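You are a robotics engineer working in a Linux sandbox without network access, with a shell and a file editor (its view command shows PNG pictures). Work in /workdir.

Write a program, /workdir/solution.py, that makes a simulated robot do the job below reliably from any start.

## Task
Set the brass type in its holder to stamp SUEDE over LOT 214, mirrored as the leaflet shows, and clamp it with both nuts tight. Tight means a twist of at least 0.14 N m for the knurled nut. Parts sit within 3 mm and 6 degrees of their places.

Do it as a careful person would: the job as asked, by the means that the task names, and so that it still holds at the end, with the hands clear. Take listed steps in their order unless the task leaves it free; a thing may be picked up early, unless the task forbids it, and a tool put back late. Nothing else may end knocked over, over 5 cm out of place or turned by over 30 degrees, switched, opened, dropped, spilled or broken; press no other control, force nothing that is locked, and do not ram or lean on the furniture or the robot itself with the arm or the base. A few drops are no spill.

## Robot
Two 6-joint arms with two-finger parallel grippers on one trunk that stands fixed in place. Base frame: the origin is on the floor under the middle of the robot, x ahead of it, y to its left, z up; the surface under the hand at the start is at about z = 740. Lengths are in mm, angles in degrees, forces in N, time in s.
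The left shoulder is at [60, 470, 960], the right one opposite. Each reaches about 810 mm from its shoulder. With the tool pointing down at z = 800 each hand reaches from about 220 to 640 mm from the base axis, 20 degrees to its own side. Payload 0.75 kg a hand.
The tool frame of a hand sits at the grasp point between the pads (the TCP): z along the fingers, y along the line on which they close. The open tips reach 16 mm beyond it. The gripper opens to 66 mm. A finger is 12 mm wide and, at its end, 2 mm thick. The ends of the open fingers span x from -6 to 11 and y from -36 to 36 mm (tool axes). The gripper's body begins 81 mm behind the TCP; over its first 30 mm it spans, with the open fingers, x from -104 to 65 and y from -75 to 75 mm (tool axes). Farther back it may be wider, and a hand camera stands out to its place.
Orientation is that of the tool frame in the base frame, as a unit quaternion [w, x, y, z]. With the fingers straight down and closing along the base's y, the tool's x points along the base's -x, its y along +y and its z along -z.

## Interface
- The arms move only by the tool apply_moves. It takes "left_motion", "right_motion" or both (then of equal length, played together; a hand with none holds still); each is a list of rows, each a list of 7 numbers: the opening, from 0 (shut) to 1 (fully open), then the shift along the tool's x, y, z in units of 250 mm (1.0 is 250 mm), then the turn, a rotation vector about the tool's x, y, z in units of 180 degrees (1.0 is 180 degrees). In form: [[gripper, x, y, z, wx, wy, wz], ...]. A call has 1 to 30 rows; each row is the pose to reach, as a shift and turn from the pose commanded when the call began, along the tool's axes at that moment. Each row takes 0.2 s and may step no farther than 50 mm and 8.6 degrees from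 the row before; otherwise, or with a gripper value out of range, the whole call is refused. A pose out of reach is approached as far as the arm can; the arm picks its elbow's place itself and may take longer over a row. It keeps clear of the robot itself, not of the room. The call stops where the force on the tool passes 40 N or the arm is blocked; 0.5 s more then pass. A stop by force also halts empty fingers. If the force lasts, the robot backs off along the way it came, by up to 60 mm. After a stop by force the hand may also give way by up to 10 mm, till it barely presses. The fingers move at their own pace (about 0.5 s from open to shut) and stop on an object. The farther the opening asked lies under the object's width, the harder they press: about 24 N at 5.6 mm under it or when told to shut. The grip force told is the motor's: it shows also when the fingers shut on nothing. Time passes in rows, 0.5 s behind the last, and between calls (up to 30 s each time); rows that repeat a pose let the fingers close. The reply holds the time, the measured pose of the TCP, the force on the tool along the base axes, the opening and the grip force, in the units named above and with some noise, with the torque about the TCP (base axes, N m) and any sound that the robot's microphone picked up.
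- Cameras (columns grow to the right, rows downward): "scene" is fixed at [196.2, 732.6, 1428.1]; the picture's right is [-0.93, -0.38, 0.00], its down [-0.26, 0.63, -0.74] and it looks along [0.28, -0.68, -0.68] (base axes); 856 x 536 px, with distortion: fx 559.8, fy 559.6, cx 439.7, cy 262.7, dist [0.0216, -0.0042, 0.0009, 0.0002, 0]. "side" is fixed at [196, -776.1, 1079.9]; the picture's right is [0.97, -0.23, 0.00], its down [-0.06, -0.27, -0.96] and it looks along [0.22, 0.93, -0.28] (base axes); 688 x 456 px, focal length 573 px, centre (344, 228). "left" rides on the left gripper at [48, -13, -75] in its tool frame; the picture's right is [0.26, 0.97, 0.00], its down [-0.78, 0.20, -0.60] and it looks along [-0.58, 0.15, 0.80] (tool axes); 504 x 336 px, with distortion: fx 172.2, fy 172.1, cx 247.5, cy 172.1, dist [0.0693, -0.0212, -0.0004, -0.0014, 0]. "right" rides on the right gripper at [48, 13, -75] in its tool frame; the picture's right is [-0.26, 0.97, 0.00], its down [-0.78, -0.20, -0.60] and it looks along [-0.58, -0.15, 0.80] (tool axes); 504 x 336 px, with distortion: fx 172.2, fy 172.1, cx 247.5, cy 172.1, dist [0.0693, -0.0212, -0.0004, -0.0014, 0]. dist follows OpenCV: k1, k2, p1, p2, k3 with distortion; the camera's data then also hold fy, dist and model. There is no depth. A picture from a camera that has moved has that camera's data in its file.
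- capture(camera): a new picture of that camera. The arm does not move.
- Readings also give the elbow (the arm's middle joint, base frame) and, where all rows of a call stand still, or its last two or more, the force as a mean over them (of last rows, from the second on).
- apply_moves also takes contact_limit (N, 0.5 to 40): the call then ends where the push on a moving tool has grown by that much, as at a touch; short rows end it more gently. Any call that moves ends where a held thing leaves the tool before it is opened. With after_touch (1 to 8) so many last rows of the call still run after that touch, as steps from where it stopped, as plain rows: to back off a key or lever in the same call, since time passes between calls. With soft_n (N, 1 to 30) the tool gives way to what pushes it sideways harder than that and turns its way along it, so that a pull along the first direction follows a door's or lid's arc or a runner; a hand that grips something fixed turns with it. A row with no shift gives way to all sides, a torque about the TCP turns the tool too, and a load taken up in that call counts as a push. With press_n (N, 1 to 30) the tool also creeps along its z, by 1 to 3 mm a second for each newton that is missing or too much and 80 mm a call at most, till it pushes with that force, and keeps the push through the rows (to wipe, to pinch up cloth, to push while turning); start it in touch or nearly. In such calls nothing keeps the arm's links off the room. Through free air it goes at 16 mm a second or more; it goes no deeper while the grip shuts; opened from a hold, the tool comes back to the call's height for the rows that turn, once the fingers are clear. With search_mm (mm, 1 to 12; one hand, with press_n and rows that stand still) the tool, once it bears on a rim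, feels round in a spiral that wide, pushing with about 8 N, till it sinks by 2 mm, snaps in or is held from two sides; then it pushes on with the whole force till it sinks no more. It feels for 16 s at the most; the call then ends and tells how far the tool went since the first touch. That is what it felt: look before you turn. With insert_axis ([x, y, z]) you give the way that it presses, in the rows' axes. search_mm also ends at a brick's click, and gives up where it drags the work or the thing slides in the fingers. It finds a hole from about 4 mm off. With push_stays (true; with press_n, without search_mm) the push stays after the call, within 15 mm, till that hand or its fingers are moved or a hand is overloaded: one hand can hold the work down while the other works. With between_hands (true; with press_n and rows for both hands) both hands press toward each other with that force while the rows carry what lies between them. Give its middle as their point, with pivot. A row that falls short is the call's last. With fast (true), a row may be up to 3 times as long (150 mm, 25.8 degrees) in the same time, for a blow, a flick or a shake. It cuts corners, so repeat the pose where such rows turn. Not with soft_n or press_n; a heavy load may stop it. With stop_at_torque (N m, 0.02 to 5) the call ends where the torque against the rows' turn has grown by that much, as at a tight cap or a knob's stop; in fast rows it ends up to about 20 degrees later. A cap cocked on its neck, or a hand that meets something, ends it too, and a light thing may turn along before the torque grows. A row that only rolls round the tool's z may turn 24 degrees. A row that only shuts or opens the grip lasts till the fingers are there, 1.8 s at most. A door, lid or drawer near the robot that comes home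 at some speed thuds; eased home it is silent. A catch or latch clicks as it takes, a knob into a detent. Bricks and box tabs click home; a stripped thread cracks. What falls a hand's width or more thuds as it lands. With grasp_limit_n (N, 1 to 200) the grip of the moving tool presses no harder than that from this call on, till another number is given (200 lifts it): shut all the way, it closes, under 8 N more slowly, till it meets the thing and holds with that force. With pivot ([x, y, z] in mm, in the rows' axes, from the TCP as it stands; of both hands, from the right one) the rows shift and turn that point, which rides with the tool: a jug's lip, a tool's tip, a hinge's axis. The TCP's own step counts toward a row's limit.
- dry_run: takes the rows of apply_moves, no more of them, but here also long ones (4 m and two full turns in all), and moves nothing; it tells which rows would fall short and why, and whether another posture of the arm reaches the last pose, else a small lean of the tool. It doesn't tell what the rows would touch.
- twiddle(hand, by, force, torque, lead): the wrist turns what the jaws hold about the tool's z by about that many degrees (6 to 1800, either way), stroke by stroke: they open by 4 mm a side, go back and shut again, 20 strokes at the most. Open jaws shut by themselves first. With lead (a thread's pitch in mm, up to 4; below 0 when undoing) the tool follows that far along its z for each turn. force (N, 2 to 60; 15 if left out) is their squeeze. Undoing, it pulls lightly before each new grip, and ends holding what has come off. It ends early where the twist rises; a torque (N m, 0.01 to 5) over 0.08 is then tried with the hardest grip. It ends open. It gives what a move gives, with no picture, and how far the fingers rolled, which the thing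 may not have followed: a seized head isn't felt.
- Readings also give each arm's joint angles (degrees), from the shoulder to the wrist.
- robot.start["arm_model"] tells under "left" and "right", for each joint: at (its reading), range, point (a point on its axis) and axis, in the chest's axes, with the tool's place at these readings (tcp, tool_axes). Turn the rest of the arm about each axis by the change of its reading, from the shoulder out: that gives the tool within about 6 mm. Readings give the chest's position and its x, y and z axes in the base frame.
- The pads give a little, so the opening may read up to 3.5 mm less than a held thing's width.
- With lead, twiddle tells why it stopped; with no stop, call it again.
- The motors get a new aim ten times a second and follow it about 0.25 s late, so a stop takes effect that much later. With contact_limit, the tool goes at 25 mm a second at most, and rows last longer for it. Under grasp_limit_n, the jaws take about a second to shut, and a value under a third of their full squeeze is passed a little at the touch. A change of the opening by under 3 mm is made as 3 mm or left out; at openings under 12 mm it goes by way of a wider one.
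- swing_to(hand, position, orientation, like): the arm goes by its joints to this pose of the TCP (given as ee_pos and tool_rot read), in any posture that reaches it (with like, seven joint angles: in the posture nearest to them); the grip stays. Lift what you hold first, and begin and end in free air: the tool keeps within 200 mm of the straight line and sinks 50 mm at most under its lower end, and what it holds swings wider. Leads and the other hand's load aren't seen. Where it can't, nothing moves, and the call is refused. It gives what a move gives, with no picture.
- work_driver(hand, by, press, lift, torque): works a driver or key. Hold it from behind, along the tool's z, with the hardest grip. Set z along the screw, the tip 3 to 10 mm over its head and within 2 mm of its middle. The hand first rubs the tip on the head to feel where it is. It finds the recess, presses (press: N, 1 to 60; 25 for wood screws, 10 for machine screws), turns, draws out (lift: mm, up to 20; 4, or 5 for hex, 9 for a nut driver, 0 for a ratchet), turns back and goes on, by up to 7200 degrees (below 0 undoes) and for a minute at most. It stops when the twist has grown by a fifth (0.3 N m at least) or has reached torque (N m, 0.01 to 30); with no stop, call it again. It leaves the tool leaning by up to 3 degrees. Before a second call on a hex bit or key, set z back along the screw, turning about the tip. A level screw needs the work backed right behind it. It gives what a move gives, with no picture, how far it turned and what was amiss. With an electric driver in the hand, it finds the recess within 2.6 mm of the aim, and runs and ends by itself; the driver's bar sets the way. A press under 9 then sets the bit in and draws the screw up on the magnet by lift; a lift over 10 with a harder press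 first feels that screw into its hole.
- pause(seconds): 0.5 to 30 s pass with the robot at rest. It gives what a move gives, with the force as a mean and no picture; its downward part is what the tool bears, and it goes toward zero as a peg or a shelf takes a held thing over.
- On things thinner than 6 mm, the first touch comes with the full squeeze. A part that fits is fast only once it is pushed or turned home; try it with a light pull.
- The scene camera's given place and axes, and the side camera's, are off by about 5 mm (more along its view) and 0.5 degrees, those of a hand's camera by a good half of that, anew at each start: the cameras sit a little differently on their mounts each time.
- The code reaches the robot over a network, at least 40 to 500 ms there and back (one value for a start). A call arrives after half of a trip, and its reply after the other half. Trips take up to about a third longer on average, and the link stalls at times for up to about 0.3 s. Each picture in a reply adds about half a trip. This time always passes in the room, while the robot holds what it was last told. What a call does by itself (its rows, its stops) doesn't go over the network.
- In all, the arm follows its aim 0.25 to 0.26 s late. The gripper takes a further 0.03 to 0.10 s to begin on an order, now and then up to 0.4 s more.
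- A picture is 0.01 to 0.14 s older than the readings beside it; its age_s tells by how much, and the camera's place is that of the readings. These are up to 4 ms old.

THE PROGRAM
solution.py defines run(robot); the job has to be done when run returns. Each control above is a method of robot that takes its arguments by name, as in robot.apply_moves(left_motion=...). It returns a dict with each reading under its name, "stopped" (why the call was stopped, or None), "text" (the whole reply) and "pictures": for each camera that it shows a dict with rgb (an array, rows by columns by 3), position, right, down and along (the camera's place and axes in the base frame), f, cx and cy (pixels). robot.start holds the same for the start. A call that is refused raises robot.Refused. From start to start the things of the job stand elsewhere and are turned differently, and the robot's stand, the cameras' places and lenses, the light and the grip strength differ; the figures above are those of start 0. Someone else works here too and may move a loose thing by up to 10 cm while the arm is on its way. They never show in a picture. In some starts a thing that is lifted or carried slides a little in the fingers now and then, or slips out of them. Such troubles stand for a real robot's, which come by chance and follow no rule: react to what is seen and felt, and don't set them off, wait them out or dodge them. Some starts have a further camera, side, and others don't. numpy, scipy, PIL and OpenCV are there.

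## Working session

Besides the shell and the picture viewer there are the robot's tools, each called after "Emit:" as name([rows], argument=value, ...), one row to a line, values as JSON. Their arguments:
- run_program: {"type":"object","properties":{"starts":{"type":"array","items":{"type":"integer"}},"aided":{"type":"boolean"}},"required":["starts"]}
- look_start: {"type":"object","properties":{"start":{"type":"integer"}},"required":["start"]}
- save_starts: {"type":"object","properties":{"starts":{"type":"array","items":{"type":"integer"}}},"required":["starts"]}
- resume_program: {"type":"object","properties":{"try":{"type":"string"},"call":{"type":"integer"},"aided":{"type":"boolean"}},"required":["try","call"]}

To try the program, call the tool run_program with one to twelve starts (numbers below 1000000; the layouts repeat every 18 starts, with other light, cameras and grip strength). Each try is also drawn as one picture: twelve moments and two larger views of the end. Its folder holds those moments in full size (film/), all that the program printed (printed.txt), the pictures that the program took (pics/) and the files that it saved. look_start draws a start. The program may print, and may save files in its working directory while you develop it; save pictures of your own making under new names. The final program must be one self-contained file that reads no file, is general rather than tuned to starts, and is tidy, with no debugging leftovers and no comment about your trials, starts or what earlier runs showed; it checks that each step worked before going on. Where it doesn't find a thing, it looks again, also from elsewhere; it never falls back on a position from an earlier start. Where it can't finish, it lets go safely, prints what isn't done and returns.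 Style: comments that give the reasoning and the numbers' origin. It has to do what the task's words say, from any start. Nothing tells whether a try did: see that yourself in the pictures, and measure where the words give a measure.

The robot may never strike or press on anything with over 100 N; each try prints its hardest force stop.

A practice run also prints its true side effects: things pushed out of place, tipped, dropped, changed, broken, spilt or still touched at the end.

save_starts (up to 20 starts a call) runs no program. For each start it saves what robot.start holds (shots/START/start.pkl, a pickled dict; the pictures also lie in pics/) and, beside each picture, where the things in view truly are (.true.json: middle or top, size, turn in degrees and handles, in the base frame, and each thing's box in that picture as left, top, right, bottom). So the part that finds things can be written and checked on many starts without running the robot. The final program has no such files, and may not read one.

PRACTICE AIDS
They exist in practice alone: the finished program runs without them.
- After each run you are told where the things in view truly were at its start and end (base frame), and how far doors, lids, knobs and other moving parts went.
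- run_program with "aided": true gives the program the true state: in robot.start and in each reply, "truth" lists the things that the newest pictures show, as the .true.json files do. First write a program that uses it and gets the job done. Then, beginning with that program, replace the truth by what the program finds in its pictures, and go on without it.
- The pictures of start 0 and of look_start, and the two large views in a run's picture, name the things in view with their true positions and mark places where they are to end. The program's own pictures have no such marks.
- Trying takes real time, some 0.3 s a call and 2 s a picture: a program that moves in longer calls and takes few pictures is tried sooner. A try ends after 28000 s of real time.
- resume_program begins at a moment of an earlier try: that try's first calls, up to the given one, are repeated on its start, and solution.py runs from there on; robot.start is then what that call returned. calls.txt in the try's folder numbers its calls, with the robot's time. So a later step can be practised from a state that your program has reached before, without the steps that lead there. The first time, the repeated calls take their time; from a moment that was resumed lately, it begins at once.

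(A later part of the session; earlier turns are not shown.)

```bash
cd /workdir && cat src/50_find.py src/60_bench.py
```

```text
# ---------------------------------------------------------------- finding things from above

class Plan:
    """A raster over the table; rows run along y, columns along x."""

    def __init__(self, low, high, cell):
        self.cell = cell
        self.xy = np.stack(np.meshgrid(*(np.arange(a, b, cell) for a, b in zip(low, high))), -1)

    def at_height(self, z):
        return np.dstack([self.xy, np.full(self.xy.shape[:2], z)])

    def painted(self, views, material, z, screen=None):
        """The share of a material at height z; near and steep views count most."""
        points, total, weight = self.at_height(z), 0, 1e-12
        for view in views:
            uv, sight = view.pixels(points), view.eye - points
            w = view.sees(uv) * (100 * sight[..., 2] / (sight ** 2).sum(-1)) ** 4
            if screen:
                w *= ~screen.hides(points.reshape(-1, 3), view.eye).reshape(w.shape)
            total, weight = total + w * sample(view.classes[material], uv), weight + w
        return (total / weight / 255).astype(np.float32)

    def mean_over(self, shares, outline):
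        """For each cell, the mean of the shares within an outline about it."""
        half = int(abs(outline).max() / self.cell) + 1
        kernel = np.zeros((2 * half + 1, 2 * half + 1), np.uint8)
        cv2.fillPoly(kernel, [np.int32((outline / self.cell + half) * 16)], 1, shift=4)
        return cv2.filter2D(shares, -1, np.float32(kernel / kernel.sum()), borderType=cv2.BORDER_CONSTANT)

    def best_place(self, patches, yaws, allowed, z):
        """The pose at which patches (shares, weight, x0, x1, y0, y1) sum highest, and that sum."""
        best = -np.inf, None
        for degrees in yaws:
            R = about(Z, degrees)
            score = allowed * sum(weight * self.mean_over(shares, rectangle(*span) @ R[:2, :2].T)
                                  for shares, weight, *span in patches)
            if score.max() > best[0]:
                best = score.max(), pose([*self.xy.reshape(-1, 2)[score.argmax()], z], R)
        return best[::-1]

    def spots(self, layers, allowed, least):
        """Places, best first, where a patch the size of a piece stands out in one of the layers."""
        score, ring = 0, circle(44, corners=16)
        for shares in layers:
            round_it = np.array([self.mean_over(shares, circle(10, *xy)) for xy in ring])
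            strip = np.minimum(round_it[:8], round_it[8:]).max(0)       # goes on at both sides
            score = np.maximum(score, self.mean_over(shares, circle(16)) - np.maximum(round_it.mean(0), strip))
        score = cv2.GaussianBlur(score, (0, 0), 3 / self.cell)
        peaks = allowed & (score > least) & (score == ndimage.maximum_filter(score, int(24 / self.cell)))
        return list(self.xy[peaks][np.argsort(-score[peaks])])


def windows(image, size):
    """All size x size cuts of a square image, one to a row, and each one's offset in cells."""
    cuts = np.lib.stride_tricks.sliding_window_view(image, (size, size))
    steps = np.arange(len(cuts)) - (len(cuts) - 1) / 2
    return np.float32(cuts.reshape(-1, size * size)), np.stack(np.meshgrid(steps, steps), -1).reshape(-1, 2)


def square(size, cell):
    steps = (np.arange(size) - (size - 1) / 2) * cell
    return np.dstack([*np.meshgrid(steps, steps), np.zeros((size, size))])


# ---- types, by their glyphs

def face_picture(views, T, size, cell):
    """How pale the plane of a type's face is, averaged over the views that show it."""
    points, total, weight = apply(T, square(size, cell) + FACE * Z), 0, 1e-9
    for view in views:
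        uv, sight = view.pixels(points), view.eye - T[:3, 3]
        w = view.sees(uv) * max(100 * sight @ T[:3, 2] / (sight @ sight), 0) ** 4
        total, weight = total + w * (sample(view.rgb, uv) @ [0, 1, -0.6]), weight + w
    return total / weight


@functools.lru_cache(None)
def stencil(name, degrees, size, cell):
    """A glyph with zero mean and unit norm over its face, and that face."""
    R, drawn = about(Z, degrees)[:2, :2], []
    for loops in (GLYPHS[name], [rectangle(0.9 - WIDTH[name] / 2, WIDTH[name] / 2 - 0.9, -7.3, 7.3)]):
        fine = np.zeros((6 * size, 6 * size), np.float32)
        cv2.fillPoly(fine, [np.int32((loop @ R.T / cell + size / 2) * 6) for loop in loops], 1)
        drawn.append(cv2.resize(cv2.GaussianBlur(fine, (0, 0), 2 / cell), (size, size),
                                interpolation=cv2.INTER_AREA).ravel())
    glyph, face = drawn[0], np.float32(drawn[1] > 0.5)
    return unit((glyph - glyph @ face / face.sum()) * face), face


def likeness(cuts, choices, size, cell):
    """Correlation of each cut with each (name, degrees); faint pictures count less."""
    glyphs, faces = (np.array(a).T for a in zip(*(stencil(*c, size, cell) for c in choices)))
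    area = faces.sum(0)
    return cuts @ glyphs / np.sqrt(cuts ** 2 @ faces - (cuts @ faces) ** 2 / area + 5 ** 2 * area)


def glyph_match(views, name, T):
    return likeness(face_picture(views, T, 56, 0.4).reshape(1, -1), [(name, 0)], 56, 0.4).item()


def read_face(views, T, yaws, freedom):
    """The type whose face lies in the plane of T's and within 9 mm of it, scored by its glyph."""
    choices = [(name, degrees) for name in SORTS for degrees in yaws]
    cuts, offsets = windows(face_picture(views, T, 56, 0.75), 32)
    scores = likeness(cuts, choices, 32, 0.75)
    found = []
    for k in np.argsort(-scores.max(0))[:6]:
        name, degrees = choices[k]
        guess = T @ pose([*offsets[scores[:, k].argmax()] * 0.75, 0], about(Z, degrees))
        for flip in (0, 180) if name == "S" else (0,):      # an S nearly fits upside down
            fitted = refine(views, SHAPES[name], guess @ pose(R=about(Z, flip)), freedom, (3, 2, 2, 2))[0]
            found.append(Thing(name, fitted, score=glyph_match(views, name, fitted)))
    return max(found, key=lambda thing: thing.score)


# ---- anything in any posture, by its outline

def resting_ups(shape):
    """The directions, in its own axes, that point up when a shape lies on a flat top."""
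    if len(shape.parts) == 1:
        return [Z, X]
    foot, body = shape.parts
    return [Z, X, unit(np.array([0, body.z1 - foot.z1, -(FOOT - BODY) / 2])), -Z]


def resting(shape, up, xy, ground, degrees=0):
    """The pose with that direction up and the lowest point on the ground."""
    axis = np.cross(up, Z) if abs(up[2]) < 0.999 else X
    R = about(Z, degrees) @ turn(unit(axis) * np.arccos(np.clip(up[2], -1, 1)))
    return pose([*xy, ground - (shape.corners @ up).min()], R)


def leaning_ups(shape):
    """Further directions, about 22 degrees apart; a half turn about z changes no outline."""
    if len(shape.parts) == 1:
        return [about(Y, a) @ Z for a in (22, 45, 68)]
    return [about(Z, b) @ about(Y, a) @ Z for a, count in ((22, 3), (45, 6), (68, 8), (90, 8), (112, 8), (135, 4))
            for b in np.arange(count) * 180 / count]


def colours(views, thing):
    """The share of each material on a thing, over the views that show it."""
    points = np.vstack([solid.mean(0) + k * (solid - solid.mean(0)) for solid in thing.solids for k in (0.4, 0.7)])
    pixels = [view.pixels(points) for view in views]
    pixels = [(view, uv[view.sees(uv)]) for view, uv in zip(views, pixels)]
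    count = 255 * max(sum(len(uv) for _, uv in pixels), 1)
    return {material: sum(sample(view.classes[material], uv).sum() for view, uv in pixels if len(uv)) / count
            for material in views[0].classes}


def looks_like(views, thing):
    share = colours(views, thing)
    return {"type": share["gold"] > 0.15 and share["brass"] > 0.4,
            "nut": share["steel"] > 0.5 and share["gold"] < 0.15,
            "spacer": share["grey"] > 0.2 and share["gold"] < 0.15,
            "bar": max(share["blue"], share["mat"]) > 0.6}[thing.kind]


def outline_scores(views, shape, material, poses):
    """How well each pose's outline, shifted by up to 10 mm, covers the material; and the shifts."""
    centre, size, cell, scores = poses[0][:3, 3], 48, 1.25, 0
    corners = [np.array([apply(T, part.corners) for T in poses]) for part in shape.parts]
    bar = 0.3 if material == "grey" else 0.5        # the spacer's sides mirror the mat
    for view in views:
        uv, eye = view.pixels(square(size + 16, cell) + centre), view.eye - centre
        shares = (sample(view.classes[material], uv) / 255 - bar) * view.sees(uv)
        cuts, offsets = windows(shares * unit(eye)[2], size)
        drawn = np.zeros((len(poses), size, size), np.uint8)
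        for part in corners:
            sight = part - view.eye
            flat = (eye[:2] - sight[..., :2] * eye[2] / sight[..., 2:]) / cell + (size - 1) / 2
            for canvas, points in zip(drawn, np.int32(flat * 16)):
                cv2.fillConvexPoly(canvas, cv2.convexHull(points), 1, shift=4)
        scores = scores + cuts @ np.float32(drawn.reshape(len(poses), -1).T)
    return scores, offsets * cell


def find_posture(views, name, xy, grounds):
    """A nut, the spacer or an unread type near xy, however it lies; scored by its edges."""
    shapes = list(BLANKS.values()) if name == "type" else [SHAPES[name]]
    material = {"type": "brass", "spacer": "grey", "nut": "steel"}[name]
    typical, found = shapes[len(shapes) // 2], []
    for ups, keep in ((resting_ups(typical), 5), (leaning_ups(typical), 4)):
        level = len(ups) == len(resting_ups(typical))
        poses = [resting(typical, up, xy, ground, degrees)
                 for ground in grounds for up in ups for degrees in range(0, 360, 15)]
        scores, offsets = outline_scores(views, typical, material, poses)
        chosen = []
        for k in np.argsort(-scores.max(0)):
            guess = shifted(poses[k], [*offsets[scores[:, k].argmax()], 0])
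            if all(abs(guess[:3, :3] - T[:3, :3])[:, 2].max() > 0.3 or abs(guess[2, 3] - T[2, 3]) > 8
                   or (name != "nut" and abs(guess[:3, 0] @ T[:3, 0]) < 0.92) for T in chosen):
                chosen.append(guess)
                if len(chosen) == keep:
                    break
        for guess, shape in itertools.product(chosen, shapes):
            up = guess[2, :3]
            guess = shifted(guess, Z * ((typical.corners @ up).min() - (shape.corners @ up).min()))
            T, score = refine(views, shape, guess, FLAT if level else LOOSE, axes=np.eye(3))
            found.append(Thing(name, T, shape, score * (1 if level else 0.85)))
    return max(found, key=lambda thing: thing.score)


def fallen_bars(views, places):
    """Poses for a bar that lies or leans anyhow near those places: blue on it, none round it.

    Of many random guesses the best are kept and varied, by less each time.
    """
    face = np.array([(x, y, BAR_HEIGHT / 2) for x in np.linspace(-90, 90, 13) for y in (-6, 6)])
    ring = outline_marks(rectangle(-101, 101, -17, 17), 0, 16)[:, :3]
    weights = np.r_[np.ones(len(face)), np.full(len(ring), -0.7)]
    random, count, found = np.random.default_rng(0), 6000, []
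    for _ in range(3):
        guesses = np.c_[random.choice(places, count),       # then height, heading and slope
                        random.uniform([MAT_Z, 0, -25], [MAT_Z + 45, 180, 25], (count, 3))]
        for spread in 8 * 0.8 ** np.arange(12):
            guesses[:, 2] = np.maximum(guesses[:, 2], MAT_Z + 2 + 95 * abs(np.sin(rad(guesses[:, 4]))))
            R = Rotation.from_euler("ZY", guesses[:, 3:], True).as_matrix()
            points, score = np.vstack([face, ring]) @ R.transpose(0, 2, 1) + guesses[:, None, :3], 0
            for view in views:
                uv = view.pixels(points)
                score = score + (sample(view.classes["blue"], uv) * view.sees(uv)) @ weights
            best = np.argsort(-score)[:40]
            T = pose(guesses[best[0], :3], R[best[0]])
            guesses = np.repeat(guesses[best], 20, 0) + random.normal(0, spread, (800, 5)) * [1, 1, 1, 0.5, 0.5]
        found.append(T)
    return found


# ---------------------------------------------------------------- moving about and looking

TRAVEL_Z = MAT_Z + 50       # 8 mm over the tallest thing: type set in the holder
LEANING_Z = MAT_Z + 90      # and over the end of a fallen bar that leans on that
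EDGE_ZONE = 125             # twice the height of travel, from the mat's front edge
STOCK = {"bar": 1, "nut": 2, "type": 13, "spacer": 1}       # 11 sorts for the job and 2 spares
# Scores of an outline's fit: the right one gets 0.4 to 0.7, chance edges get up to 0.4.
SURE, DOUBTFUL = 0.42, 0.27


class Bench:
    """Both arms and what is known of the things on the table."""

    def __init__(self, robot):
        self.robot = robot
        self.arms = [Arm(robot, "left"), Arm(robot, "right")]
        self.layout = self.holder = self.rest = None
        self.loose = []         # types, spacer, bar and nuts that lie about
        self.fitted = []        # what is in or on the holder
        self.active = None      # the one arm that is not parked
        self.held = None        # what it holds, posed in its tool frame
        self.origin = None      # the tool's pose when it took that
        self.slid = 0           # how far that seems to have slid down since
        self.astray = []        # things that have to be looked for
        self.travel_z = TRAVEL_Z
        self.random = np.random.default_rng(0)

    # ---- keeping clear

    def obstacles(self, skip=()):
        things = [*self.layout.fixtures, self.holder, self.rest, *self.loose, *self.fitted]
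        return [thing for thing in things if thing and thing not in skip]

    def room(self, poses, gap, skip=(), load=None):
        """The least clearance (mm, up to 20) of the hand and its load at each of the tool poses."""
        local, extra = hand_points(gap)
        if load is not None:
            local, extra = np.vstack([local, load]), np.r_[extra, np.zeros(len(load))]
        poses = np.reshape(poses, (-1, 4, 4))
        points = local @ poses[:, :3, :3].transpose(0, 2, 1) + poses[:, None, :3, 3]
        least = (points[..., 2] - extra).min(1) - MAT_Z
        low, high = points.min((0, 1)), points.max((0, 1))
        for thing in self.obstacles(skip):
            a, b = thing.corners.min(0) - 26, thing.corners.max(0) + 26
            if (a < high).all() and (b > low).all():
                rows, columns = np.nonzero(((points > a) & (points < b)).all(-1))
                np.minimum.at(least, rows, thing.distance(points[rows, columns]) - extra[columns])
        return np.minimum(least, 20)

    def grounds(self, xy):
        """The heights on which something at about xy may rest."""
        board, holder = self.layout.inside_board(xy), -self.holder.beside(xy)
        bar = any(thing.name == "bar" for thing in self.fitted)
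        return ([MAT_Z] * int(max(board, holder) < 12) + [BOARD_TOP] * int(board > -12)
                + [HOLDER_TOP] * int(holder > -8)
                + [HOLDER_TOP + (BAR_HEIGHT if bar else -POCKET_DEPTH)] * int(holder > 8))

    def resting_poses(self, thing, ups):
< truncated lines 291-339 >
...for s in np.linspace(0.1, 1, 19)])
            if arm.slack(poses).min() > 0 and self.room(poses, arm.gap, load=self.load_points()).min() > 8:
                say('  slant', round(inward), share, aside)  # DEV
                arm.follow(np.vstack([arm.line_path(arm.tool, low, 5), arm.line_path(low, end, 14)]), ease=False)
                break
        self.rise()

    def use(self, arm):
        if self.active not in (None, arm):
            self.park(self.active)
        self.active = arm

    def park(self, arm):
        """Out to its own side, clear of the other arm and of the job."""
        goal = pose([270, arm.side * 410, 930], DOWN)
        if self.layout:
            self.travel(arm, goal, OPEN, ease=False)
        else:
            arm.swing(arm.joints_for(goal), OPEN, ease=False)
        self.active = None

    def travel(self, arm, goal, opening=None, ease=True):
        """Goes to a pose in free air by the lowest clear way, so that a slipping load falls little."""
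        self.use(arm)
        self.rise()
        load, gap, start = self.load_points(), max(arm.gap, opening or 0), arm.tool
        ends = np.array([start, goal])
        margin = min(self.room(ends, gap, load=load).min() - 1, 8)
        floor = min(self.lowest(ends, gap).min() - 0.5, self.travel_z)
        least = min(arm.slack(ends).min(), 0) - 2
        # Beside the leaflet the way in and out is along x, and the wrist has room to turn only
        # in front of the shoulder.
        home = arm.joints_for(pose([340, arm.side * 330, 930], DOWN))
        for by_home, back_a, back_b, lift in sorted(
                itertools.product((0, 1), (0, 70, 160), (0, 70, 160), (0, 15, 35, 70, 120)),
                key=lambda way: np.dot(way, [400, 1, 1, 2])):
            A, B = shifted(start, [-back_a, 0, lift]), shifted(goal, [-back_b, 0, lift])
            if min(arm.slack(A), arm.slack(B)) < least:
                continue
            stops = [arm.joints_for(A), arm.joints_for(B)]
            stops[1:1] = [np.r_[home[:5], q[5]] for q in stops] * by_home
            legs = [arm.swing_path(*pair) for pair in zip(stops, stops[1:])]
            path = np.vstack([arm.line_path(start, A, 30)] * bool(lift or back_a) + legs
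                             + [arm.line_path(B, goal, 25)] * bool(lift or back_b))
            if np.isnan(path).any():
                continue
            poses = np.array([arm.tool_at(q) for q in path])
            if (arm.slack(poses).min() > least and self.lowest(poses, gap).min() > floor
                    and self.room(poses, gap, load=load).min() > margin):
                return arm.follow(path, opening, ease)
        raise Trouble("no clear way for the arm")

    # ---- pictures

    def look_at(self, target, distance=110, earlier=()):
        """A picture of a point from about that far, from another side than the earlier views."""
        count, options = 1500, []
        for arm in self.arms:
            uniform = self.random.uniform
            R = Rotation.from_euler("zyz", np.c_[uniform(-180, 180, count), uniform(0, 42, count),
                                                 uniform(-180, 180, count)], True).as_matrix() @ DOWN
            # The fingers hide the picture's lower half.
            ray = np.c_[uniform(-0.5, 0.5, count), uniform(-0.62, -0.3, count), np.ones(count)]
            ray = np.einsum("nij,nj->ni", R @ arm.camera[:3, :3], unit(ray))
            far = distance * uniform(1, 2, count)
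            poses = np.tile(np.eye(4), (count, 1, 1))
            poses[:, :3, :3], poses[:, :3, 3] = R, target - ray * far[:, None] - R @ arm.camera[:3, 3]
            cost = (1.5 * far / distance + 6 * (ray[:, 2] + 0.85) ** 2 + 0.5 * (arm is not self.active)
                    + 0.3 * abs(arm.joints_for(poses) - arm.q).max(1))
            for view in earlier:
                cost += 2 * np.exp(-np.sum((ray - unit(target - view.eye)) ** 2, 1) / 0.3)
            usable = (arm.slack(poses) > 3) & (poses[:, 2, 3] > self.travel_z + 18) & (ray[:, 2] < -0.55)
            options += [(cost[k], arm, poses[k]) for k in np.flatnonzero(usable)]
        for _, arm, T in sorted(options, key=lambda option: option[0])[:300]:
            if self.lowest(T, OPEN) > self.travel_z + 5 and self.room(T, OPEN) > 9:
                self.travel(arm, T, OPEN)
                return arm.look()
        if distance > 400:
            raise Trouble("no place to look from")
        return self.look_at(target, 1.3 * distance, earlier)

    def look_round(self, target, distance, count, views=()):
        views = list(views)
        for _ in range(count):
            views.append(self.look_at(target, distance, views))
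        return views

    def mat_middle(self):
        """Roughly where the mat lies sideways, from the first pictures."""
        ys = []
        for arm in self.arms:
            view = View(self.robot.start["pictures"][arm.name], arm.gains)
            pixels = np.argwhere(view.classes["mat"])[::20, ::-1]
            if len(pixels):
                rays = unit(view.rays(pixels)) @ view.T[:3, :3].T
                rays = rays[rays[:, 2] < -0.4]
                ys.extend(view.eye[1] + rays[:, 1] * (MAT_Z - view.eye[2]) / rays[:, 2])
        return np.percentile(ys, [1, 99]).mean() if ys else 0.0

    def sweep(self, arm, middle):
        """Pictures of an arm's half of the mat; the turns of the wrist also calibrate the arm."""
        self.use(arm)
        views = []
        for x, out, z, spin, lean in ((340, 330, 890, 0, 0), (390, 300, 880, 25, 25), (420, 250, 870, 100, 0),
                                      (350, 190, 880, -20, 0), (400, 150, 890, -35, 25), (330, 40, 880, 20, 0),
                                      (400, 30, 900, 0, 25), (410, 140, 870, -90, 10), (420, 320, 870, -140, 0)):
            T = pose([x, middle + arm.side * out, z], about(Z, spin * arm.side) @ about(Y, -lean) @ DOWN)
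            for _ in range(14):
                if arm.slack(T) > 1:
                    arm.swing(arm.joints_for(T), OPEN, ease=False)
                    views.append(arm.look())
                    break
                T = shifted(T, 15 * unit((arm.shoulder - T[:3, 3]) * [1, 1, 0]))
        if len(arm.sightings) < 4:
            raise Trouble(f"the {arm.name} camera cannot make out the mat's grid")
        for view in views:
            arm.place(view)
        return views

    def survey(self):
        """Calibrates the arms, maps the table and takes stock."""
        left, right = self.arms
        middle = self.mat_middle()
        for arm in self.arms:
            arm.resync()
        self.park(right)
        first = self.sweep(left, middle)
        right.fit[13:15] = left.fit[13:15]
        second = self.sweep(right, middle)
        self.agree(first, second)
        views = first + second
        self.layout = Layout(views)
        for y in (self.layout.low[1] + 90, self.layout.high[1] - 90):       # beside the leaflet
            views.append(self.look_at(np.array([self.layout.high[0] - 130, y, MAT_Z]), 190))
        self.holder = self.layout.find_holder(views) or self.layout.find_holder(self.look_everywhere())
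        if not self.holder:
            raise Trouble("the holder is not in view")
        self.loose = []
        for kind in STOCK:
            self.take_stock(views, kind)

    def look_everywhere(self, zone=OWN):
        """Goes across a zone, taking pictures until all of it has been seen from near enough."""
        plan, free = self.layout.plan_of(zone, 15.0)
        unseen, views = plan.at_height(MAT_Z)[free], []
        while len(unseen):
            target = unseen[norm(unseen - unseen[0], axis=1) < 90].mean(0)
            view = self.look_at(target, 150)
            views.append(view)
            seen = (view.sees(view.pixels(unseen)) & (norm(unseen - view.eye, axis=1) < 300)
                    & ~self.layout.leaflet.hides(unseen, view.eye))
            aside = norm(unseen - target, axis=1)
            unseen = unseen[~seen & (aside > aside.min() + 20)]     # also if no picture can show it
        return views

    def agree(self, first, second):
        """The grid repeats every 50 mm: shifts the right arm's frame to where both see the same."""
        eyes = np.array([view.eye[:2] for view in first + second]).mean(0)
        plan = Plan(eyes - [100, 250], eyes + [300, 250], 5.0)
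        a, b = ([plan.painted(views, name, MAT_Z + 10) for name in ("wood", "red", "gold", "blue")]
                for views in (first, second))
        steps = max(itertools.product((-1, 0, 1), repeat=2),
                    key=lambda s: np.sum(a * np.roll(b, (10 * s[1], 10 * s[0]), (1, 2))))
        self.arms[1].fit[13:15] += 50 * np.array(steps)
        for view in second:
            self.arms[1].place(view)

    # ---- taking stock

    def read_upright(self, views, xy):
        thing = max((read_face(views, pose([*xy, ground + 13]), range(0, 360, 10), FLAT)
                     for ground in self.grounds(xy)), key=lambda thing: thing.score)
        # A tilted face may pass for another glyph, but then the body's edges do not fit.
        edges = refine(views, thing.shape, thing.T, FLAT, (2,))[1]
        return thing if thing.score > 0.9 and edges > SURE else None

    def recognise(self, views, kind, xy):
        """What the views show of that kind near xy, or None."""
        thing = kind == "type" and self.read_upright(views, xy)
        if thing:
            return thing
        thing = find_posture(views, kind, xy, self.grounds(xy))
        if kind == "type":
            read = read_face(views, thing.T, (0, 180), (2, 2, 2, 5, 5, 5))
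            if read.score > 0.85:
                return read
        apart = all(other.distance(thing.at) > 0 for other in self.obstacles(self.loose + self.fitted))
        return thing if thing.score > DOUBTFUL and apart and looks_like(views, thing) else None

    def inspect(self, kind, xy):
        """Looks closely, from further sides as long as there is doubt."""
        views = []
        for count in (2, 1, 1):
            views = self.look_round(np.array([*xy, self.grounds(xy)[0] + 14]), 110, count, views)
            thing = self.recognise(views, kind, xy)
            if thing and (thing.score > 0.9 or (len(views) > 2 and thing.score > SURE)):
                break
        return thing

    def note(self, thing):
        """Adds a thing to the stock, in place of what was thought to be there and of its own old entry."""
        self.loose = [other for other in self.loose if norm(other.at - thing.at) > 11]
        alike = [other for other in self.loose if other.name == thing.name != "type"]
        if alike and len(alike) >= (2 if thing.name in ("E", "nut") else 1):
            self.loose.remove(min(alike, key=lambda other: norm(other.at - thing.at)))
        self.loose.append(thing)

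    def take_stock(self, views, kind, zone=OWN, near=None):
        """Adds what is lacking of a kind, from all over a zone or from round a point in it."""
        if kind == "bar":
            bar = self.layout.find_bar(views)
            if bar:
                self.note(bar)
                if abs(bar.at[2] - BAR_ON_REST) < 3:
                    self.rest = Thing("rest", bar.T)
            return
        plan, free = self.layout.plan_of(zone, 2.0)
        if near is not None:
            free &= norm(plan.xy - near, axis=-1) < 130
        # These two mirror other things' colours, and are bare until something has been carried.
        for thing in filter(None, (self.holder, self.rest)) if self.origin is None else ():
            free &= thing.beside(plan.xy) > 5
        ground = np.where(self.holder.beside(plan.xy) < 0, HOLDER_TOP, MAT_Z)
        fitted = [solid for thing in self.fitted if thing.name != "bar" for solid in thing.solids]
        views = [view.without(fitted) for view in views]

        def painted(material, z):
            return plan.painted(views, material, ground + z, self.layout.leaflet)

        if kind == "type":
            spots = plan.spots([(painted("gold", 12) + painted("brass", 12)) / 2], free, 0.1)
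        elif kind == "nut":
            spots = plan.spots([painted("steel", z) for z in (7, 17)], free, 0.15)
        else:
            spots = plan.spots([painted("grey", z) for z in (9, 20, 30)], free, 0.06)
        spots = [xy for xy in spots if self.unclaimed(xy)][:self.lacking(kind) + 7]
        if near is not None:
            spots.insert(3, near)
        for xy in spots if kind == "type" else []:
            close = sorted(views, key=lambda view: norm(view.eye - [*xy, MAT_Z]))
            close = [view for view in close if view.sees(view.pixels([[*xy, MAT_Z + 20]]))[0]][:4]
            thing = close and self.unclaimed(xy) and self.read_upright(close, xy)
            if thing:
                self.note(thing)
        doubtful = []
        for xy in spots:
            thing = self.lacking(kind) > 0 and self.unclaimed(xy) and self.inspect(kind, xy)
            say('  spot', kind, xy, thing and (thing.name, thing.at, round(tilt(thing.T)), round(thing.score, 2)))  # DEV
            if thing:
                (self.note if thing.score > SURE else doubtful.append)(thing)
        for thing in sorted(doubtful, key=lambda thing: -thing.score):
            if self.lacking(kind) > 0 and self.unclaimed(thing.at[:2]):
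                self.note(thing)

    def forget(self, thing):
        self.loose = [other for other in self.loose if other is not thing]
        self.fitted = [other for other in self.fitted if other is not thing]

    def search(self, thing):
        """Looks for a thing within the 10 cm by which it may have been moved or have fallen."""
        self.forget(thing)
        if thing.name == "bar":
            self.travel_z = LEANING_Z
        views = self.look_round(np.array([*thing.at[:2], MAT_Z]), 220 if thing.name == "bar" else 160, 3)
        if thing is not self.holder:
            return self.take_stock(views, thing.kind, ANYWHERE, thing.at[:2])
        found = self.layout.find_holder(views) or self.layout.find_holder(self.look_everywhere())
        if not found:
            raise Lost(thing)
        self.move_holder(found.T)

    def search_everywhere(self, kind):
        self.loose = [thing for thing in self.loose if thing.kind != kind]
        for zone in (OWN, NEXT_DOOR):
            if self.lacking(kind) > 0:
                self.take_stock(self.look_everywhere(zone), kind, zone)

    def local(self, T):
        """A pose in the holder's axes."""
        return inv(self.holder.T) @ T

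    def move_holder(self, T):
        for thing in self.fitted:
            thing.T = T @ inv(self.holder.T) @ thing.T
        self.holder.T = T

    def unclaimed(self, xy):
        return all(thing.beside(xy) > 5 for thing in self.loose) and all(
            thing.beside(xy) > 0 for thing in self.fitted if thing.name != "bar")

    def lacking(self, kind):
        return STOCK[kind] - sum(thing.kind == kind for thing in self.loose + self.fitted)
```

```bash
cd /workdir && cat src/80_job.py
```

```text
# ---------------------------------------------------------------- the job

# The leaflet's two lines, with the red stripe toward the setter: each is set from right to left.
LINES = {ROW_Y: ("S", "U", "E", "D", "E"), -ROW_Y: ("L", "O", "T", "spacer", "2", "1", "4")}
SYMMETRIC = ("O", "1", "spacer", "bar")         # the same after a half turn
GLYPH_TOP = 13 + FACE - POCKET_DEPTH            # heights over the holder's top
NUT_HOME, NUT_ON_TIP = BAR_HEIGHT + NUT_HEIGHT / 2, 16.3
PITCH = 1.0
ON_STUD = (0.3, 0.3, 2, 1, 1, 0.01)             # how far a nut's pose there may be off
# Over the 0.14 N m asked by the reading's friction and twice its scatter, and under the 0.3 at
# which weak pads begin to roll round a nut. Past its seat a nut takes 0.015 N m more for each
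# degree, so a last turn of 6 degrees adds up to 0.09.
TIGHT, RESERVE = 0.23, 6
# Places to try in turn (mm) where a hole does not find its stud at once.
FEELING = [0 * Z] + [about(Z, 135 * k) @ X * (0.6 + 0.08 * k) for k in range(8)]


class Job(Handler):

    def __init__(self, robot):
        super().__init__(robot)
        self.placed = {}        # the thing last put at each place of the holder

    def at_place(self, place):
        thing = self.placed.get(place)
        return thing if thing in self.fitted else None

    def fit(self, place, thing):
        self.placed[place] = thing
        self.fitted.append(thing)
        return thing

    def find(self, name):
        """A loose thing by its name. Type that lies with its face hidden is stood up and read."""
        kind, searched = "type" if name in SORTS else name, False
        while not (things := [thing for thing in self.loose if thing.name == name]):
            unread = [thing for thing in self.loose if thing.name == kind]
            if unread:
                likeliest = min(unread, key=lambda thing: abs(np.ptp(thing.shape.corners[:, 0]) - WIDTH[name]))
                self.put_down(self.fetch(likeliest, []))
            elif searched:
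                raise Trouble(f"no {name} was found")
            else:
                searched = True
                self.search_everywhere(kind)
        return min(things, key=lambda thing: self.holder.beside(thing.at[:2]) > 0)      # first off the holder

    # ---- a load over its seat, which is a pose in the holder's axes

    def tool_for(self, seat, shift):
        return self.holder.T @ shifted(seat, shift) @ inv(self.held.T)

    def offset(self, seat):
        return (self.local(self.active.tool @ self.held.T) - seat)[:3, 3]

    def bring(self, thing, goals, aside=0, lean_cost=1.0):
        """Carries a thing to above one of the goals, or to that far aside; returns that goal."""
        if thing.name in SYMMETRIC:
            goals = [goal @ pose(R=about(Z, half)) for goal in goals for half in (0, 180)]
        goal = self.local(self.fetch(thing, [self.holder.T @ goal for goal in goals], lean_cost).target)
        arm = self.active
        self.travel(arm, self.hover(arm, self.tool_for(goal, aside), arm.gap))
        self.check_both()
        return goal

    def check_both(self):
        view = self.active.look()
        if not self.check_load(view):
            raise Trouble(f"the {self.held.name} does not sit well in the fingers")
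        self.check_holder([view])

    def look_over(self, seat, shift):
        """A last look at load and holder from nearly the final posture, where the arm's errors
        are the same."""
        arm = self.active
        goal = self.tool_for(seat, shift)
        arm.approach(goal, Z * max((arm.tool - goal)[2, 3] - 4, 7), learning=0.5)
        self.check_both()

    # ---- the type

    @staticmethod
    def seat_of(y, index):
        """The rows are 1.4 mm shorter than their pockets; each piece is pushed to the right."""
        *before, name = LINES[y][:index + 1]
        x = POCKET_END - sum(WIDTH[other] for other in before) - WIDTH[name] / 2
        return pose([x, y, -POCKET_DEPTH - SHAPES[name].corners[:, 2].min()])

    def clear_holder(self, y, index):
        """Takes off what has fallen onto the holder, and what stands in the row after a gap."""
        for thing in filter(None, (self.at_place((y, later)) for later in range(index, len(LINES[y])))):
            self.fitted.remove(thing)
            self.loose.append(thing)
        while strays := [thing for thing in self.loose
                         if thing.name != "bar" and self.holder.beside(thing.at[:2]) < 0]:
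            self.put_down(self.fetch(min(strays, key=lambda thing: self.local(thing.T)[0, 3]), []))

    def set_piece(self, y, index):
        """A piece comes down 6 mm clear of its neighbour and is then slid up to it. The last one
        has no such room: it closes up the row while over the rim, and slides down the neighbour."""
        self.clear_holder(y, index)
        name, seat, outward = LINES[y][index], self.seat_of(y, index), np.sign(y) * Y
        last = index == len(LINES[y]) - 1
        short = index and (self.local(self.at_place((y, index - 1)).T) - self.seat_of(y, index - 1))[0, 3]
        clear = (min(short, 0) - 6) * X
        goal = self.bring(self.find(name), [shifted(seat, 4.5 * Z if last else clear + X)], clear if last else -X)
        seat, arm = pose(seat[:3, 3], goal[:3, :3]), self.active
        along = self.holder.T[:3, 0] * last
        down = along / 3 - Z

        for tries, across in enumerate(2 * (0.1, 0.7, -0.5, 0.1, 1.3, -1.1)):
            if tries % 3 == 0:
                self.look_over(seat, clear + (POCKET_DEPTH + 4) * Z)
            shift = across * outward + ((0.7 + 0.3 * tries) * X if last else clear)
            over = self.tool_for(seat, shift + (POCKET_DEPTH + 2) * Z)
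            arm.settle(over, -6 * down, 0.6 if last else 0.8, 1.2, against=along)
            start = self.offset(seat)  # DEV
            arm.nudge(shifted(over, 8 * down))
            say('  over', start, 'down', self.offset(seat), 'trim', arm.trim)  # DEV
            if self.offset(seat)[2] < POCKET_DEPTH - 2.5:
                break
        else:
            raise Trouble(f"the {name} does not go into its pocket")
        # Onto the floor, up to its neighbour, and out to the wall to leave the bar the most room.
        for depth in (1.5, 3.5):
            arm.nudge(self.tool_for(seat, 1.5 * X + 2 * outward - depth * Z))
            say('  slid', self.offset(seat))  # DEV
            if self.offset(seat)[2] < 1.5:
                break
        if self.offset(seat)[2] > POCKET_DEPTH - 2.5:
            raise Trouble(f"the {name} does not stay in its pocket")
        short = min(self.offset(seat)[0], 0)
        self.fit((y, index), self.let_go()).T = self.holder.T @ shifted(seat, short * X)
        for earlier in range(index):
            thing = self.at_place((y, earlier))
            thing.T = pose(apply(self.holder.T, self.seat_of(y, earlier)[:3, 3]), thing.T[:3, :3])
        self.check_pieces([arm.look()], [(y, index)])

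    def check_pieces(self, views, places):
        """Raises Lost for a piece that also further pictures do not show well seated."""
        self.check_holder(views)
        for place in places:
            thing, shown = self.at_place(place), views
            while not self.well_seated(shown, thing, self.seat_of(*place)):
                if len(shown) > len(views) + 2:
                    raise Lost(thing)
                shown = self.look_round(thing.at, 110, 1, shown)

    def well_seated(self, views, thing, seat):
        views = [self.screened(view, thing) for view in views]
        T, score = refine(views, thing.shape, thing.T, (2, 1, 1, 2, 2, 3))
        there = score > 0.15 if thing.name == "spacer" else glyph_match(views, thing.name, T) > 0.75
        miss = self.local(T) @ inv(seat)
        say('  seated', thing.name, (self.local(T) - seat)[:3, 3], round(tilt(miss), 1), round(wrap(yaw(miss), 180), 1), round(score, 2), thing.name != 'spacer' and round(glyph_match(views, thing.name, T), 2), len(views))  # DEV
        # Until its row is closed up, a piece may stand some way short of its seat.
        if there and (abs((self.local(T) - seat)[:3, 3] + 3 * X) < [5.5, 1.8, 1.8]).all() and max(
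                tilt(miss), abs(wrap(yaw(miss), 180))) < 5:
            thing.T = T
            return True
        return False

    def set_next_piece(self):
        """True when none is lacking and pictures from three sides show them all well seated."""
        places = [(y, index) for y, names in LINES.items() for index in range(len(names))]
        for place in places:
            if not self.at_place(place):
                say('PIECE', LINES[place[0]][place[1]]); checkpoint(self, f'piece{places.index(place)}')  # DEV
                self.set_piece(*place)
                return False
        self.check_pieces(self.look_round(self.holder.at, 120, 3), places)
        return True

    def set_type(self):
        if not any(self.insist(self.set_next_piece) for _ in range(40)):
            raise Trouble("the type does not stay in its place")

    # ---- the bar

    def measure_bar(self, bar, guesses):
        """Fits the bar to two close pictures of each end, starting from the best of the guesses.
        Each is also tried further along, where one side of a hole passes for the other."""
        views = [view for x in (STUD_X, -STUD_X) for view in self.look_round(apply(bar.T, x * X), 110, 2)]
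        screened = [self.screened(view, bar) for view in views]

        def best(shape, poses, freedom):
            return max((refine(screened, shape, T @ pose(along * X), freedom)
                        for T in poses for along in (0, -7, 7, -14, 14)), key=lambda fit: fit[1])

        flat, score = best(SHAPES["bar"], guesses, (3, 3, 1, 2, 1, 3))
        # It may also have rolled onto an edge.
        grounds = [pose([*bar.at[:2], z], about(Z, yaw(bar.T))) for z in self.grounds(bar.at[:2])[:2]]
        upright, rival = best(ON_EDGE, [T @ pose([0, y, -ON_EDGE.parts[0].z0]) for T in grounds for y in (-8, 0, 8)],
                              (3, 3, 0.2, 8, 0.2, 3))
        T = upright if rival > max(score, SURE) else flat  # DEV
        say('  bar', apply(self.local(T), [[82, 0, 0], [-82, 0, 0]]).ravel(), round(score, 2), 'edge', round(rival, 2), 'roll', round(deg(self.local(T)[2, 1])), truth_miss(self, 'bar', T))  # DEV
        if rival > max(score, SURE):
            bar.T, bar.shape = upright, ON_EDGE
        elif score > max(rival, 0.3):
            bar.T, bar.shape = flat, SHAPES["bar"]
        else:
            raise Lost(bar)
        if bar in self.fitted:
            seen = bar.T
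            self.check_holder(views)
            bar.T = seen

    def topple_bar(self, bar):
        """Lays a bar flat that stands on its edge: it is let go on a free spot, leaning twice as
        far as it can stand."""
        self.forget(bar)
        self.loose.append(bar)
        self.search(self.release_at(self.fetch(bar, self.resting_poses(bar, [about(X, 27) @ Z]))))

    def drop_bar(self, bar):
        """The fingers have to stay above the glyphs, so the bar falls the last bit onto its studs."""
        seat = self.bring(bar, [pose([0, 0, 32])])
        arm = self.active
        points = np.vstack([finger_points(arm.gap + RELEASE, [0]).reshape(-1, 3), self.load_points()])
        lowest = apply(self.local(self.tool_for(seat, 0)), points)[:, 2].min()
        height = (GLYPH_TOP + 1.2 - lowest) * Z
        self.look_over(seat, height + 2 * Z)
        arm.settle(self.tool_for(seat, height), 6 * Z, 0.4, 0.7, hold=12)       # hold: let it creep first
        say('  drop from', self.offset(seat) + [0, 0, 32], 'line', round(deg(arm.tool[2, 1]))); checkpoint(self, 'drop')  # DEV
        self.fit("bar", self.let_go())

    def guide_bar(self, bar, holes):
        """Takes the bar by its higher end, beyond the type, and feels it onto its studs."""
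        high = np.argmax(holes[:, 2])
        # Over its studs and with no roll, it keeps only its slope.
        straight = pose([0, 0, holes[:, 2].mean()], turn(Y * (holes[1, 2] - holes[0, 2]) / 2 / STUD_X)
                        @ about(Z, 180 * (holes[0, 0] < 0)))
        fall = min(holes[high, 2] - BAR_HEIGHT / 2, 12)
        lower = self.holder.T @ shifted(straight, -min(fall - BAR_HEIGHT / 2, 8) * Z)
        move = Planner(self, bar, bar_pinches((68, -68)[high], 15), [lower]).first_move()
        if not move:
            raise Lost(bar, "cannot be taken by its end")
        arm, T = move.arm, self.grasp(bar, move)
        if T is None:
            return
        start = arm.tool
        for shift in FEELING:
            over = self.holder.T @ shifted(straight, shift + Z) @ inv(T)
            arm.approach(over, 4 * Z)
            arm.nudge(shifted(over, -fall * Z))
            say('  guided', (self.local(arm.tool) - self.local(over))[:3, 3] + shift + Z, fall)  # DEV
            if (start - arm.tool)[2, 3] > fall - 4:
                break
        self.let_go()

    def advance_bar(self):
        """One step toward its seat, after a look at how the bar lies; True once it is down."""
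        bar = self.at_place("bar") or self.find("bar")
        holes = apply(self.local(bar.T), [STUD_X * X, -STUD_X * X])
        if bar in self.loose and (abs(holes[:, :2]) < [STUD_X + 12, 8]).all():
            self.loose.remove(self.fit("bar", bar))         # it lies between the rows already
        guesses = [bar.T]
        if bar in self.fitted:
            # Each end lies on the holder, on its stud's tip or on the type; or one edge on each of those two.
            heights = np.array([0, STUD_HEIGHT, GLYPH_TOP + 1]) + BAR_HEIGHT / 2
            seats = [pose([0, 0, (a + b) / 2], turn(Y * (b - a) / 2 / STUD_X))
                     for a, b in itertools.product(heights, repeat=2)]
            seats += [pose([0, 7 * side, 19], about(X, 17 * side)) for side in (1, -1)]
            guesses = [self.holder.T @ seat for seat in seats]
        self.measure_bar(bar, guesses)
        holes = apply(self.local(bar.T), [STUD_X * X, -STUD_X * X])
        if bar.shape is ON_EDGE:
            self.topple_bar(bar)
        elif bar in self.loose:
            self.drop_bar(bar)
        elif holes[:, 2].max() > BAR_HEIGHT / 2 + 3.5:      # the heights scatter by 1 mm
            self.guide_bar(bar, holes)
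        else:
            self.travel_z = TRAVEL_Z
            return True
        return False

    def set_bar(self):
        if not any(self.insist(self.advance_bar) for _ in range(25)):
            raise Trouble("the bar does not go down over its studs")

    # ---- the nuts

    def search(self, thing):
        """A nut that was lost at a stud may well sit on it, and is then turned on from there."""
        where = self.local(thing.T)[:2, 3]
        x = np.copysign(STUD_X, where[0])
        if thing.name == "nut" and norm(where - [x, 0]) < 15 and self.at_place(x) in (None, thing):
            self.forget(thing)
            nut = Thing("nut", self.holder.T @ pose([x, 0, NUT_ON_TIP]))
            views = [self.screened(view, nut) for view in self.look_round(nut.at, 110, 3)]
            nut.T, score = max((refine(views, nut.shape, shifted(nut.T, -down * Z), ON_STUD, (4, 3, 2, 2))
                                for down in np.linspace(0, NUT_ON_TIP - NUT_HOME, 3)), key=lambda fit: fit[1])
            say('  on stud?', self.local(nut.T)[:3, 3], round(score, 2))  # DEV
            if score > SURE and looks_like(views, nut):
                self.fit(x, nut)
                return
        super().search(thing)

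    def start_nut(self, x):
        """Sets a nut on the stud's tip, into whose chamfer it sinks by 2.5 mm, and turns it on."""
        seat = self.bring(self.find("nut"), [pose([x, 0, NUT_ON_TIP], about(Z, degrees) @ about(X, flip))
                                             for degrees in range(0, 360, 20) for flip in (0, 180)],
                          lean_cost=30)
        arm, landings, veer = self.active, [], 0 * Z
        for tries, shift in enumerate(FEELING):
            if tries % 3 == 0:
                self.look_over(seat, 6 * Z)
            # A stretched arm veers aside as it presses; the middle of that way is aimed.
            arm.settle(self.tool_for(seat, shift - veer / 2 + 4 * Z), 6 * Z, 0.4, 0.9)
            over = self.offset(seat)
            # Seen nearly along its axis, a nut may seem to have slid when it has not.
            arm.nudge(self.tool_for(seat, shift - veer / 2 - (2 + self.slid) * Z))
            veer = veer + ((self.offset(seat) - over) * [1, 1, 0] - veer) / (tries + 1)
            say('  over', over, 'down', self.offset(seat))  # DEV
            landings.append(self.offset(seat)[2] + self.slid)
            if landings[-1] < max(1.1, max(landings) - 2):
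                break
        else:
            raise Trouble("the nut does not find its stud")
        self.held = None
        nut = self.fit(x, Thing("nut", self.holder.T @ pose([x, 0, NUT_ON_TIP])))
        rolls = self.free_rolls(arm, arm.joints_for(arm.tool), nut)
        if rolls[0] - 10 < deg(arm.q[5]) < rolls[1]:
            arm.spin(rolls[1] - deg(arm.q[5]), stop_at_torque=0.2, touching=True)
        arm.grip(NUT + RELEASE + 1)

    def free_rolls(self, arm, q, nut):
        """The widest range of the wrist's roll in which the hand is clear and its pads stay
        within 7 degrees of upright."""
        rolls = np.arange(-160, 161, 4)
        poses = np.array([arm.tool_at(np.r_[q[:5], rad(roll)]) for roll in rolls])
        free = ((arm.slack(poses) > -3) & (abs(poses[:, 2, 1]) < np.sin(rad(7)))
                & (self.room(poses, NUT + RELEASE + 1, [nut, self.at_place("bar")]) > 1))
        runs, _ = ndimage.label(free)
        widest = rolls[runs == np.argmax(np.bincount(runs, free))]
        return (widest[0], widest[-1]) if free.any() else (0, 0)

    def stroke_for(self, nut, arms):
        """The arm, the tool's pose at the start of a stroke and the stroke's length in degrees.
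        The tool's axis goes through the nut, and leans as little as leaves the elbow well bent."""
        tips = finger_points(NUT, [0]).reshape(-1, 3)
        for lean, arm in sorted(itertools.product(range(33), arms),
                                key=lambda option: option[0] + 2.5 * (option[1] is not self.active)):
            outward = unit((nut.at - arm.shoulder) * [1, 1, 0])
            T = pose(nut.at, about(np.cross(outward, Z), lean) @ from_above(np.cross(Z, outward)))
            q = arm.joints_for(T @ pose((2 - TIP) * Z))
            if q[2] > rad(47) and (q[:5] > LOWEST[:5]).all() and (q[:5] < HIGHEST[:5]).all():
                first, last = self.free_rolls(arm, q, nut)
                if last - first > 15:
                    # The fingertips go down to the nut's underside, but stay 2 mm above the bar.
                    poses = [arm.tool_at(np.r_[q[:5], rad(roll)]) for roll in np.linspace(first, last, 9)]
                    lowest = min(apply(self.local(T), tips)[:, 2].min() for T in poses)
                    deeper = min(lowest - BAR_HEIGHT - 2, NUT_HEIGHT / 2 - 3)
                    return arm, poses[0] @ pose(deeper * Z), last - first
        raise Trouble("the nut cannot be reached")

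    def measure_nut(self, view, nut):
        """Its height over the holder, to about 0.5 mm."""
        self.check_holder([view])
        T, score = refine([view], nut.shape, nut.T, ON_STUD)
        say('  nut', self.local(T)[:3, 3], round(score, 2), truth_miss(self, 'nut', T))  # DEV
        if score < 0.2 or not looks_like([view], nut):
            raise Lost(nut)
        return self.local(T)[2, 3]

    def tighten(self, arm, stroke):
        """Turns in small steps until the twist says tight (True) or the stroke is used up.

        Leaning pads also rub up and down the nut, which reads as up to 0.01 N m for each degree
        of lean; so they have to show a higher twist, over more steps.
        """
        lean = 180 - tilt(arm.tool)
        count = min(3 + int(lean / 3), 10)
        twists = [0] * count
        while stroke > 0:
            step = 2 if twists[-1] > 0.1 else 7
            arm.spin(step)
            stroke -= step
            twists.append(arm.twist)
            if np.mean(twists[-count:]) > TIGHT + 0.002 * lean:
                say('  twists', np.array(twists[-12:]), arm.gap)  # DEV
                with contextlib.suppress(Trouble):      # the pads may come off a nut this tight
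                    arm.spin(RESERVE)
                say('  reserve', round(arm.twist, 2), arm.gap, arm.reply["stopped"])  # DEV
                return True
        say('  twists', round(np.mean(twists[count:]), 2), round(max(twists), 2), arm.gap)  # DEV
        return False

    def turn_nut(self, x, rolled):
        """One stroke; returns its length in degrees, or 0 once the nut is tight."""
        if not self.at_place(x):
            self.start_nut(x)
        nut = self.at_place(x)
        arm, start, stroke = self.stroke_for(nut, self.arms)
        if arm is self.active and norm((arm.tool - start)[:3, 3]) < 9 and arm.tool[:3, 2] @ start[:3, 2] > 0.998:
            arm.nudge(arm.tool @ pose(-5 * Z), 3)
            arm.spin(deg(arm.joints_for(start) - arm.q)[5])
        else:
            self.let_go()
            self.travel(arm, self.hover(arm, start @ pose(-20 * Z)), NUT + RELEASE + 1)
            self.check_holder([arm.look()])
            arm.approach(self.stroke_for(nut, [arm])[1] @ pose(-4 * Z), -16 * start[:3, 2], learning=0.5)
        # Flush with the stud's tip, a nut looks too high; the turns so far tell better.
        height = min(self.measure_nut(arm.look(), nut), self.local(nut.T)[2, 3] + 0.2)
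        nut.T = self.holder.T @ pose([x, 0, max(height, NUT_HOME)])
        _, start, stroke = self.stroke_for(nut, [arm])
        arm.settle(start, -5 * start[:3, 2], 0.8, 1.0, hold=6)
        arm.grip(0)
        say('  stroke', arm.name, 'lean', round(180 - tilt(arm.tool)), stroke, 'gap', arm.gap, apply(self.local(arm.tool), TIP * Z) - x * X)  # DEV
        if not NUT - 4.5 < arm.gap < NUT + 1:
            raise Trouble("the fingers missed the nut")
        # Quickly while it is surely off the bar, then feeling for the twist.
        quick = np.clip((height - NUT_HOME - 0.9) / PITCH * 360, 0, stroke)
        if quick > 0:
            quick = arm.spin(quick, stop_at_torque=0.2, touching=True)
        tight = quick < stroke and self.tighten(arm, stroke - quick)
        arm.grip(NUT + RELEASE + 1)
        nut.T = self.holder.T @ pose([x, 0, max(height - stroke / 360 * PITCH, NUT_HOME)])
        if not (tight or rolled):
            return stroke
        if self.measure_nut(arm.look(), nut) > NUT_HOME + 1.5:
            raise Trouble("a nut binds before it meets the bar")
        self.let_go()
        return 0

    def set_nut(self, x):
        """Weak pads may roll round a seated nut before the twist says tight. That too takes over
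        0.2 N m, and it is certain once they have gone round twice with the nut down on the bar."""
        total = seated = 0
        while stroke := self.insist(self.turn_nut, x, seated > 720):
            total += stroke
            seated = (seated + stroke) * (self.local(self.placed[x].T)[2, 3] < NUT_HOME + 0.1)
            if total > 2 * 360 * (NUT_ON_TIP - NUT_HOME) / PITCH:
                raise Trouble("a nut does not get tight")


def run(robot):
    job = Job(robot)
    steps = [("finding the parts", lambda: job.insist(job.survey)),
             ("setting the type", job.set_type),
             ("laying on the bar", job.set_bar),
             ("tightening the first nut", lambda: job.set_nut(STUD_X)),
             ("tightening the second nut", lambda: job.set_nut(-STUD_X))]
    try:
        while steps:
            say('STEP', steps[0][0]); job.layout and checkpoint(job, steps[0][0])  # DEV
            steps[0][1]()
            steps.pop(0)
    except Exception as trouble:        # whatever went wrong, the hand still has to let go safely
        say(traceback.format_exc())  # DEV
        print(f"Not done: {', '.join(name for name, _ in steps)} ({trouble}).")
    job.astray.clear()
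    try:
        job.insist(job.stand_back)
    except Exception as trouble:
        print(f"The hand could not be taken clear ({trouble}).")
```

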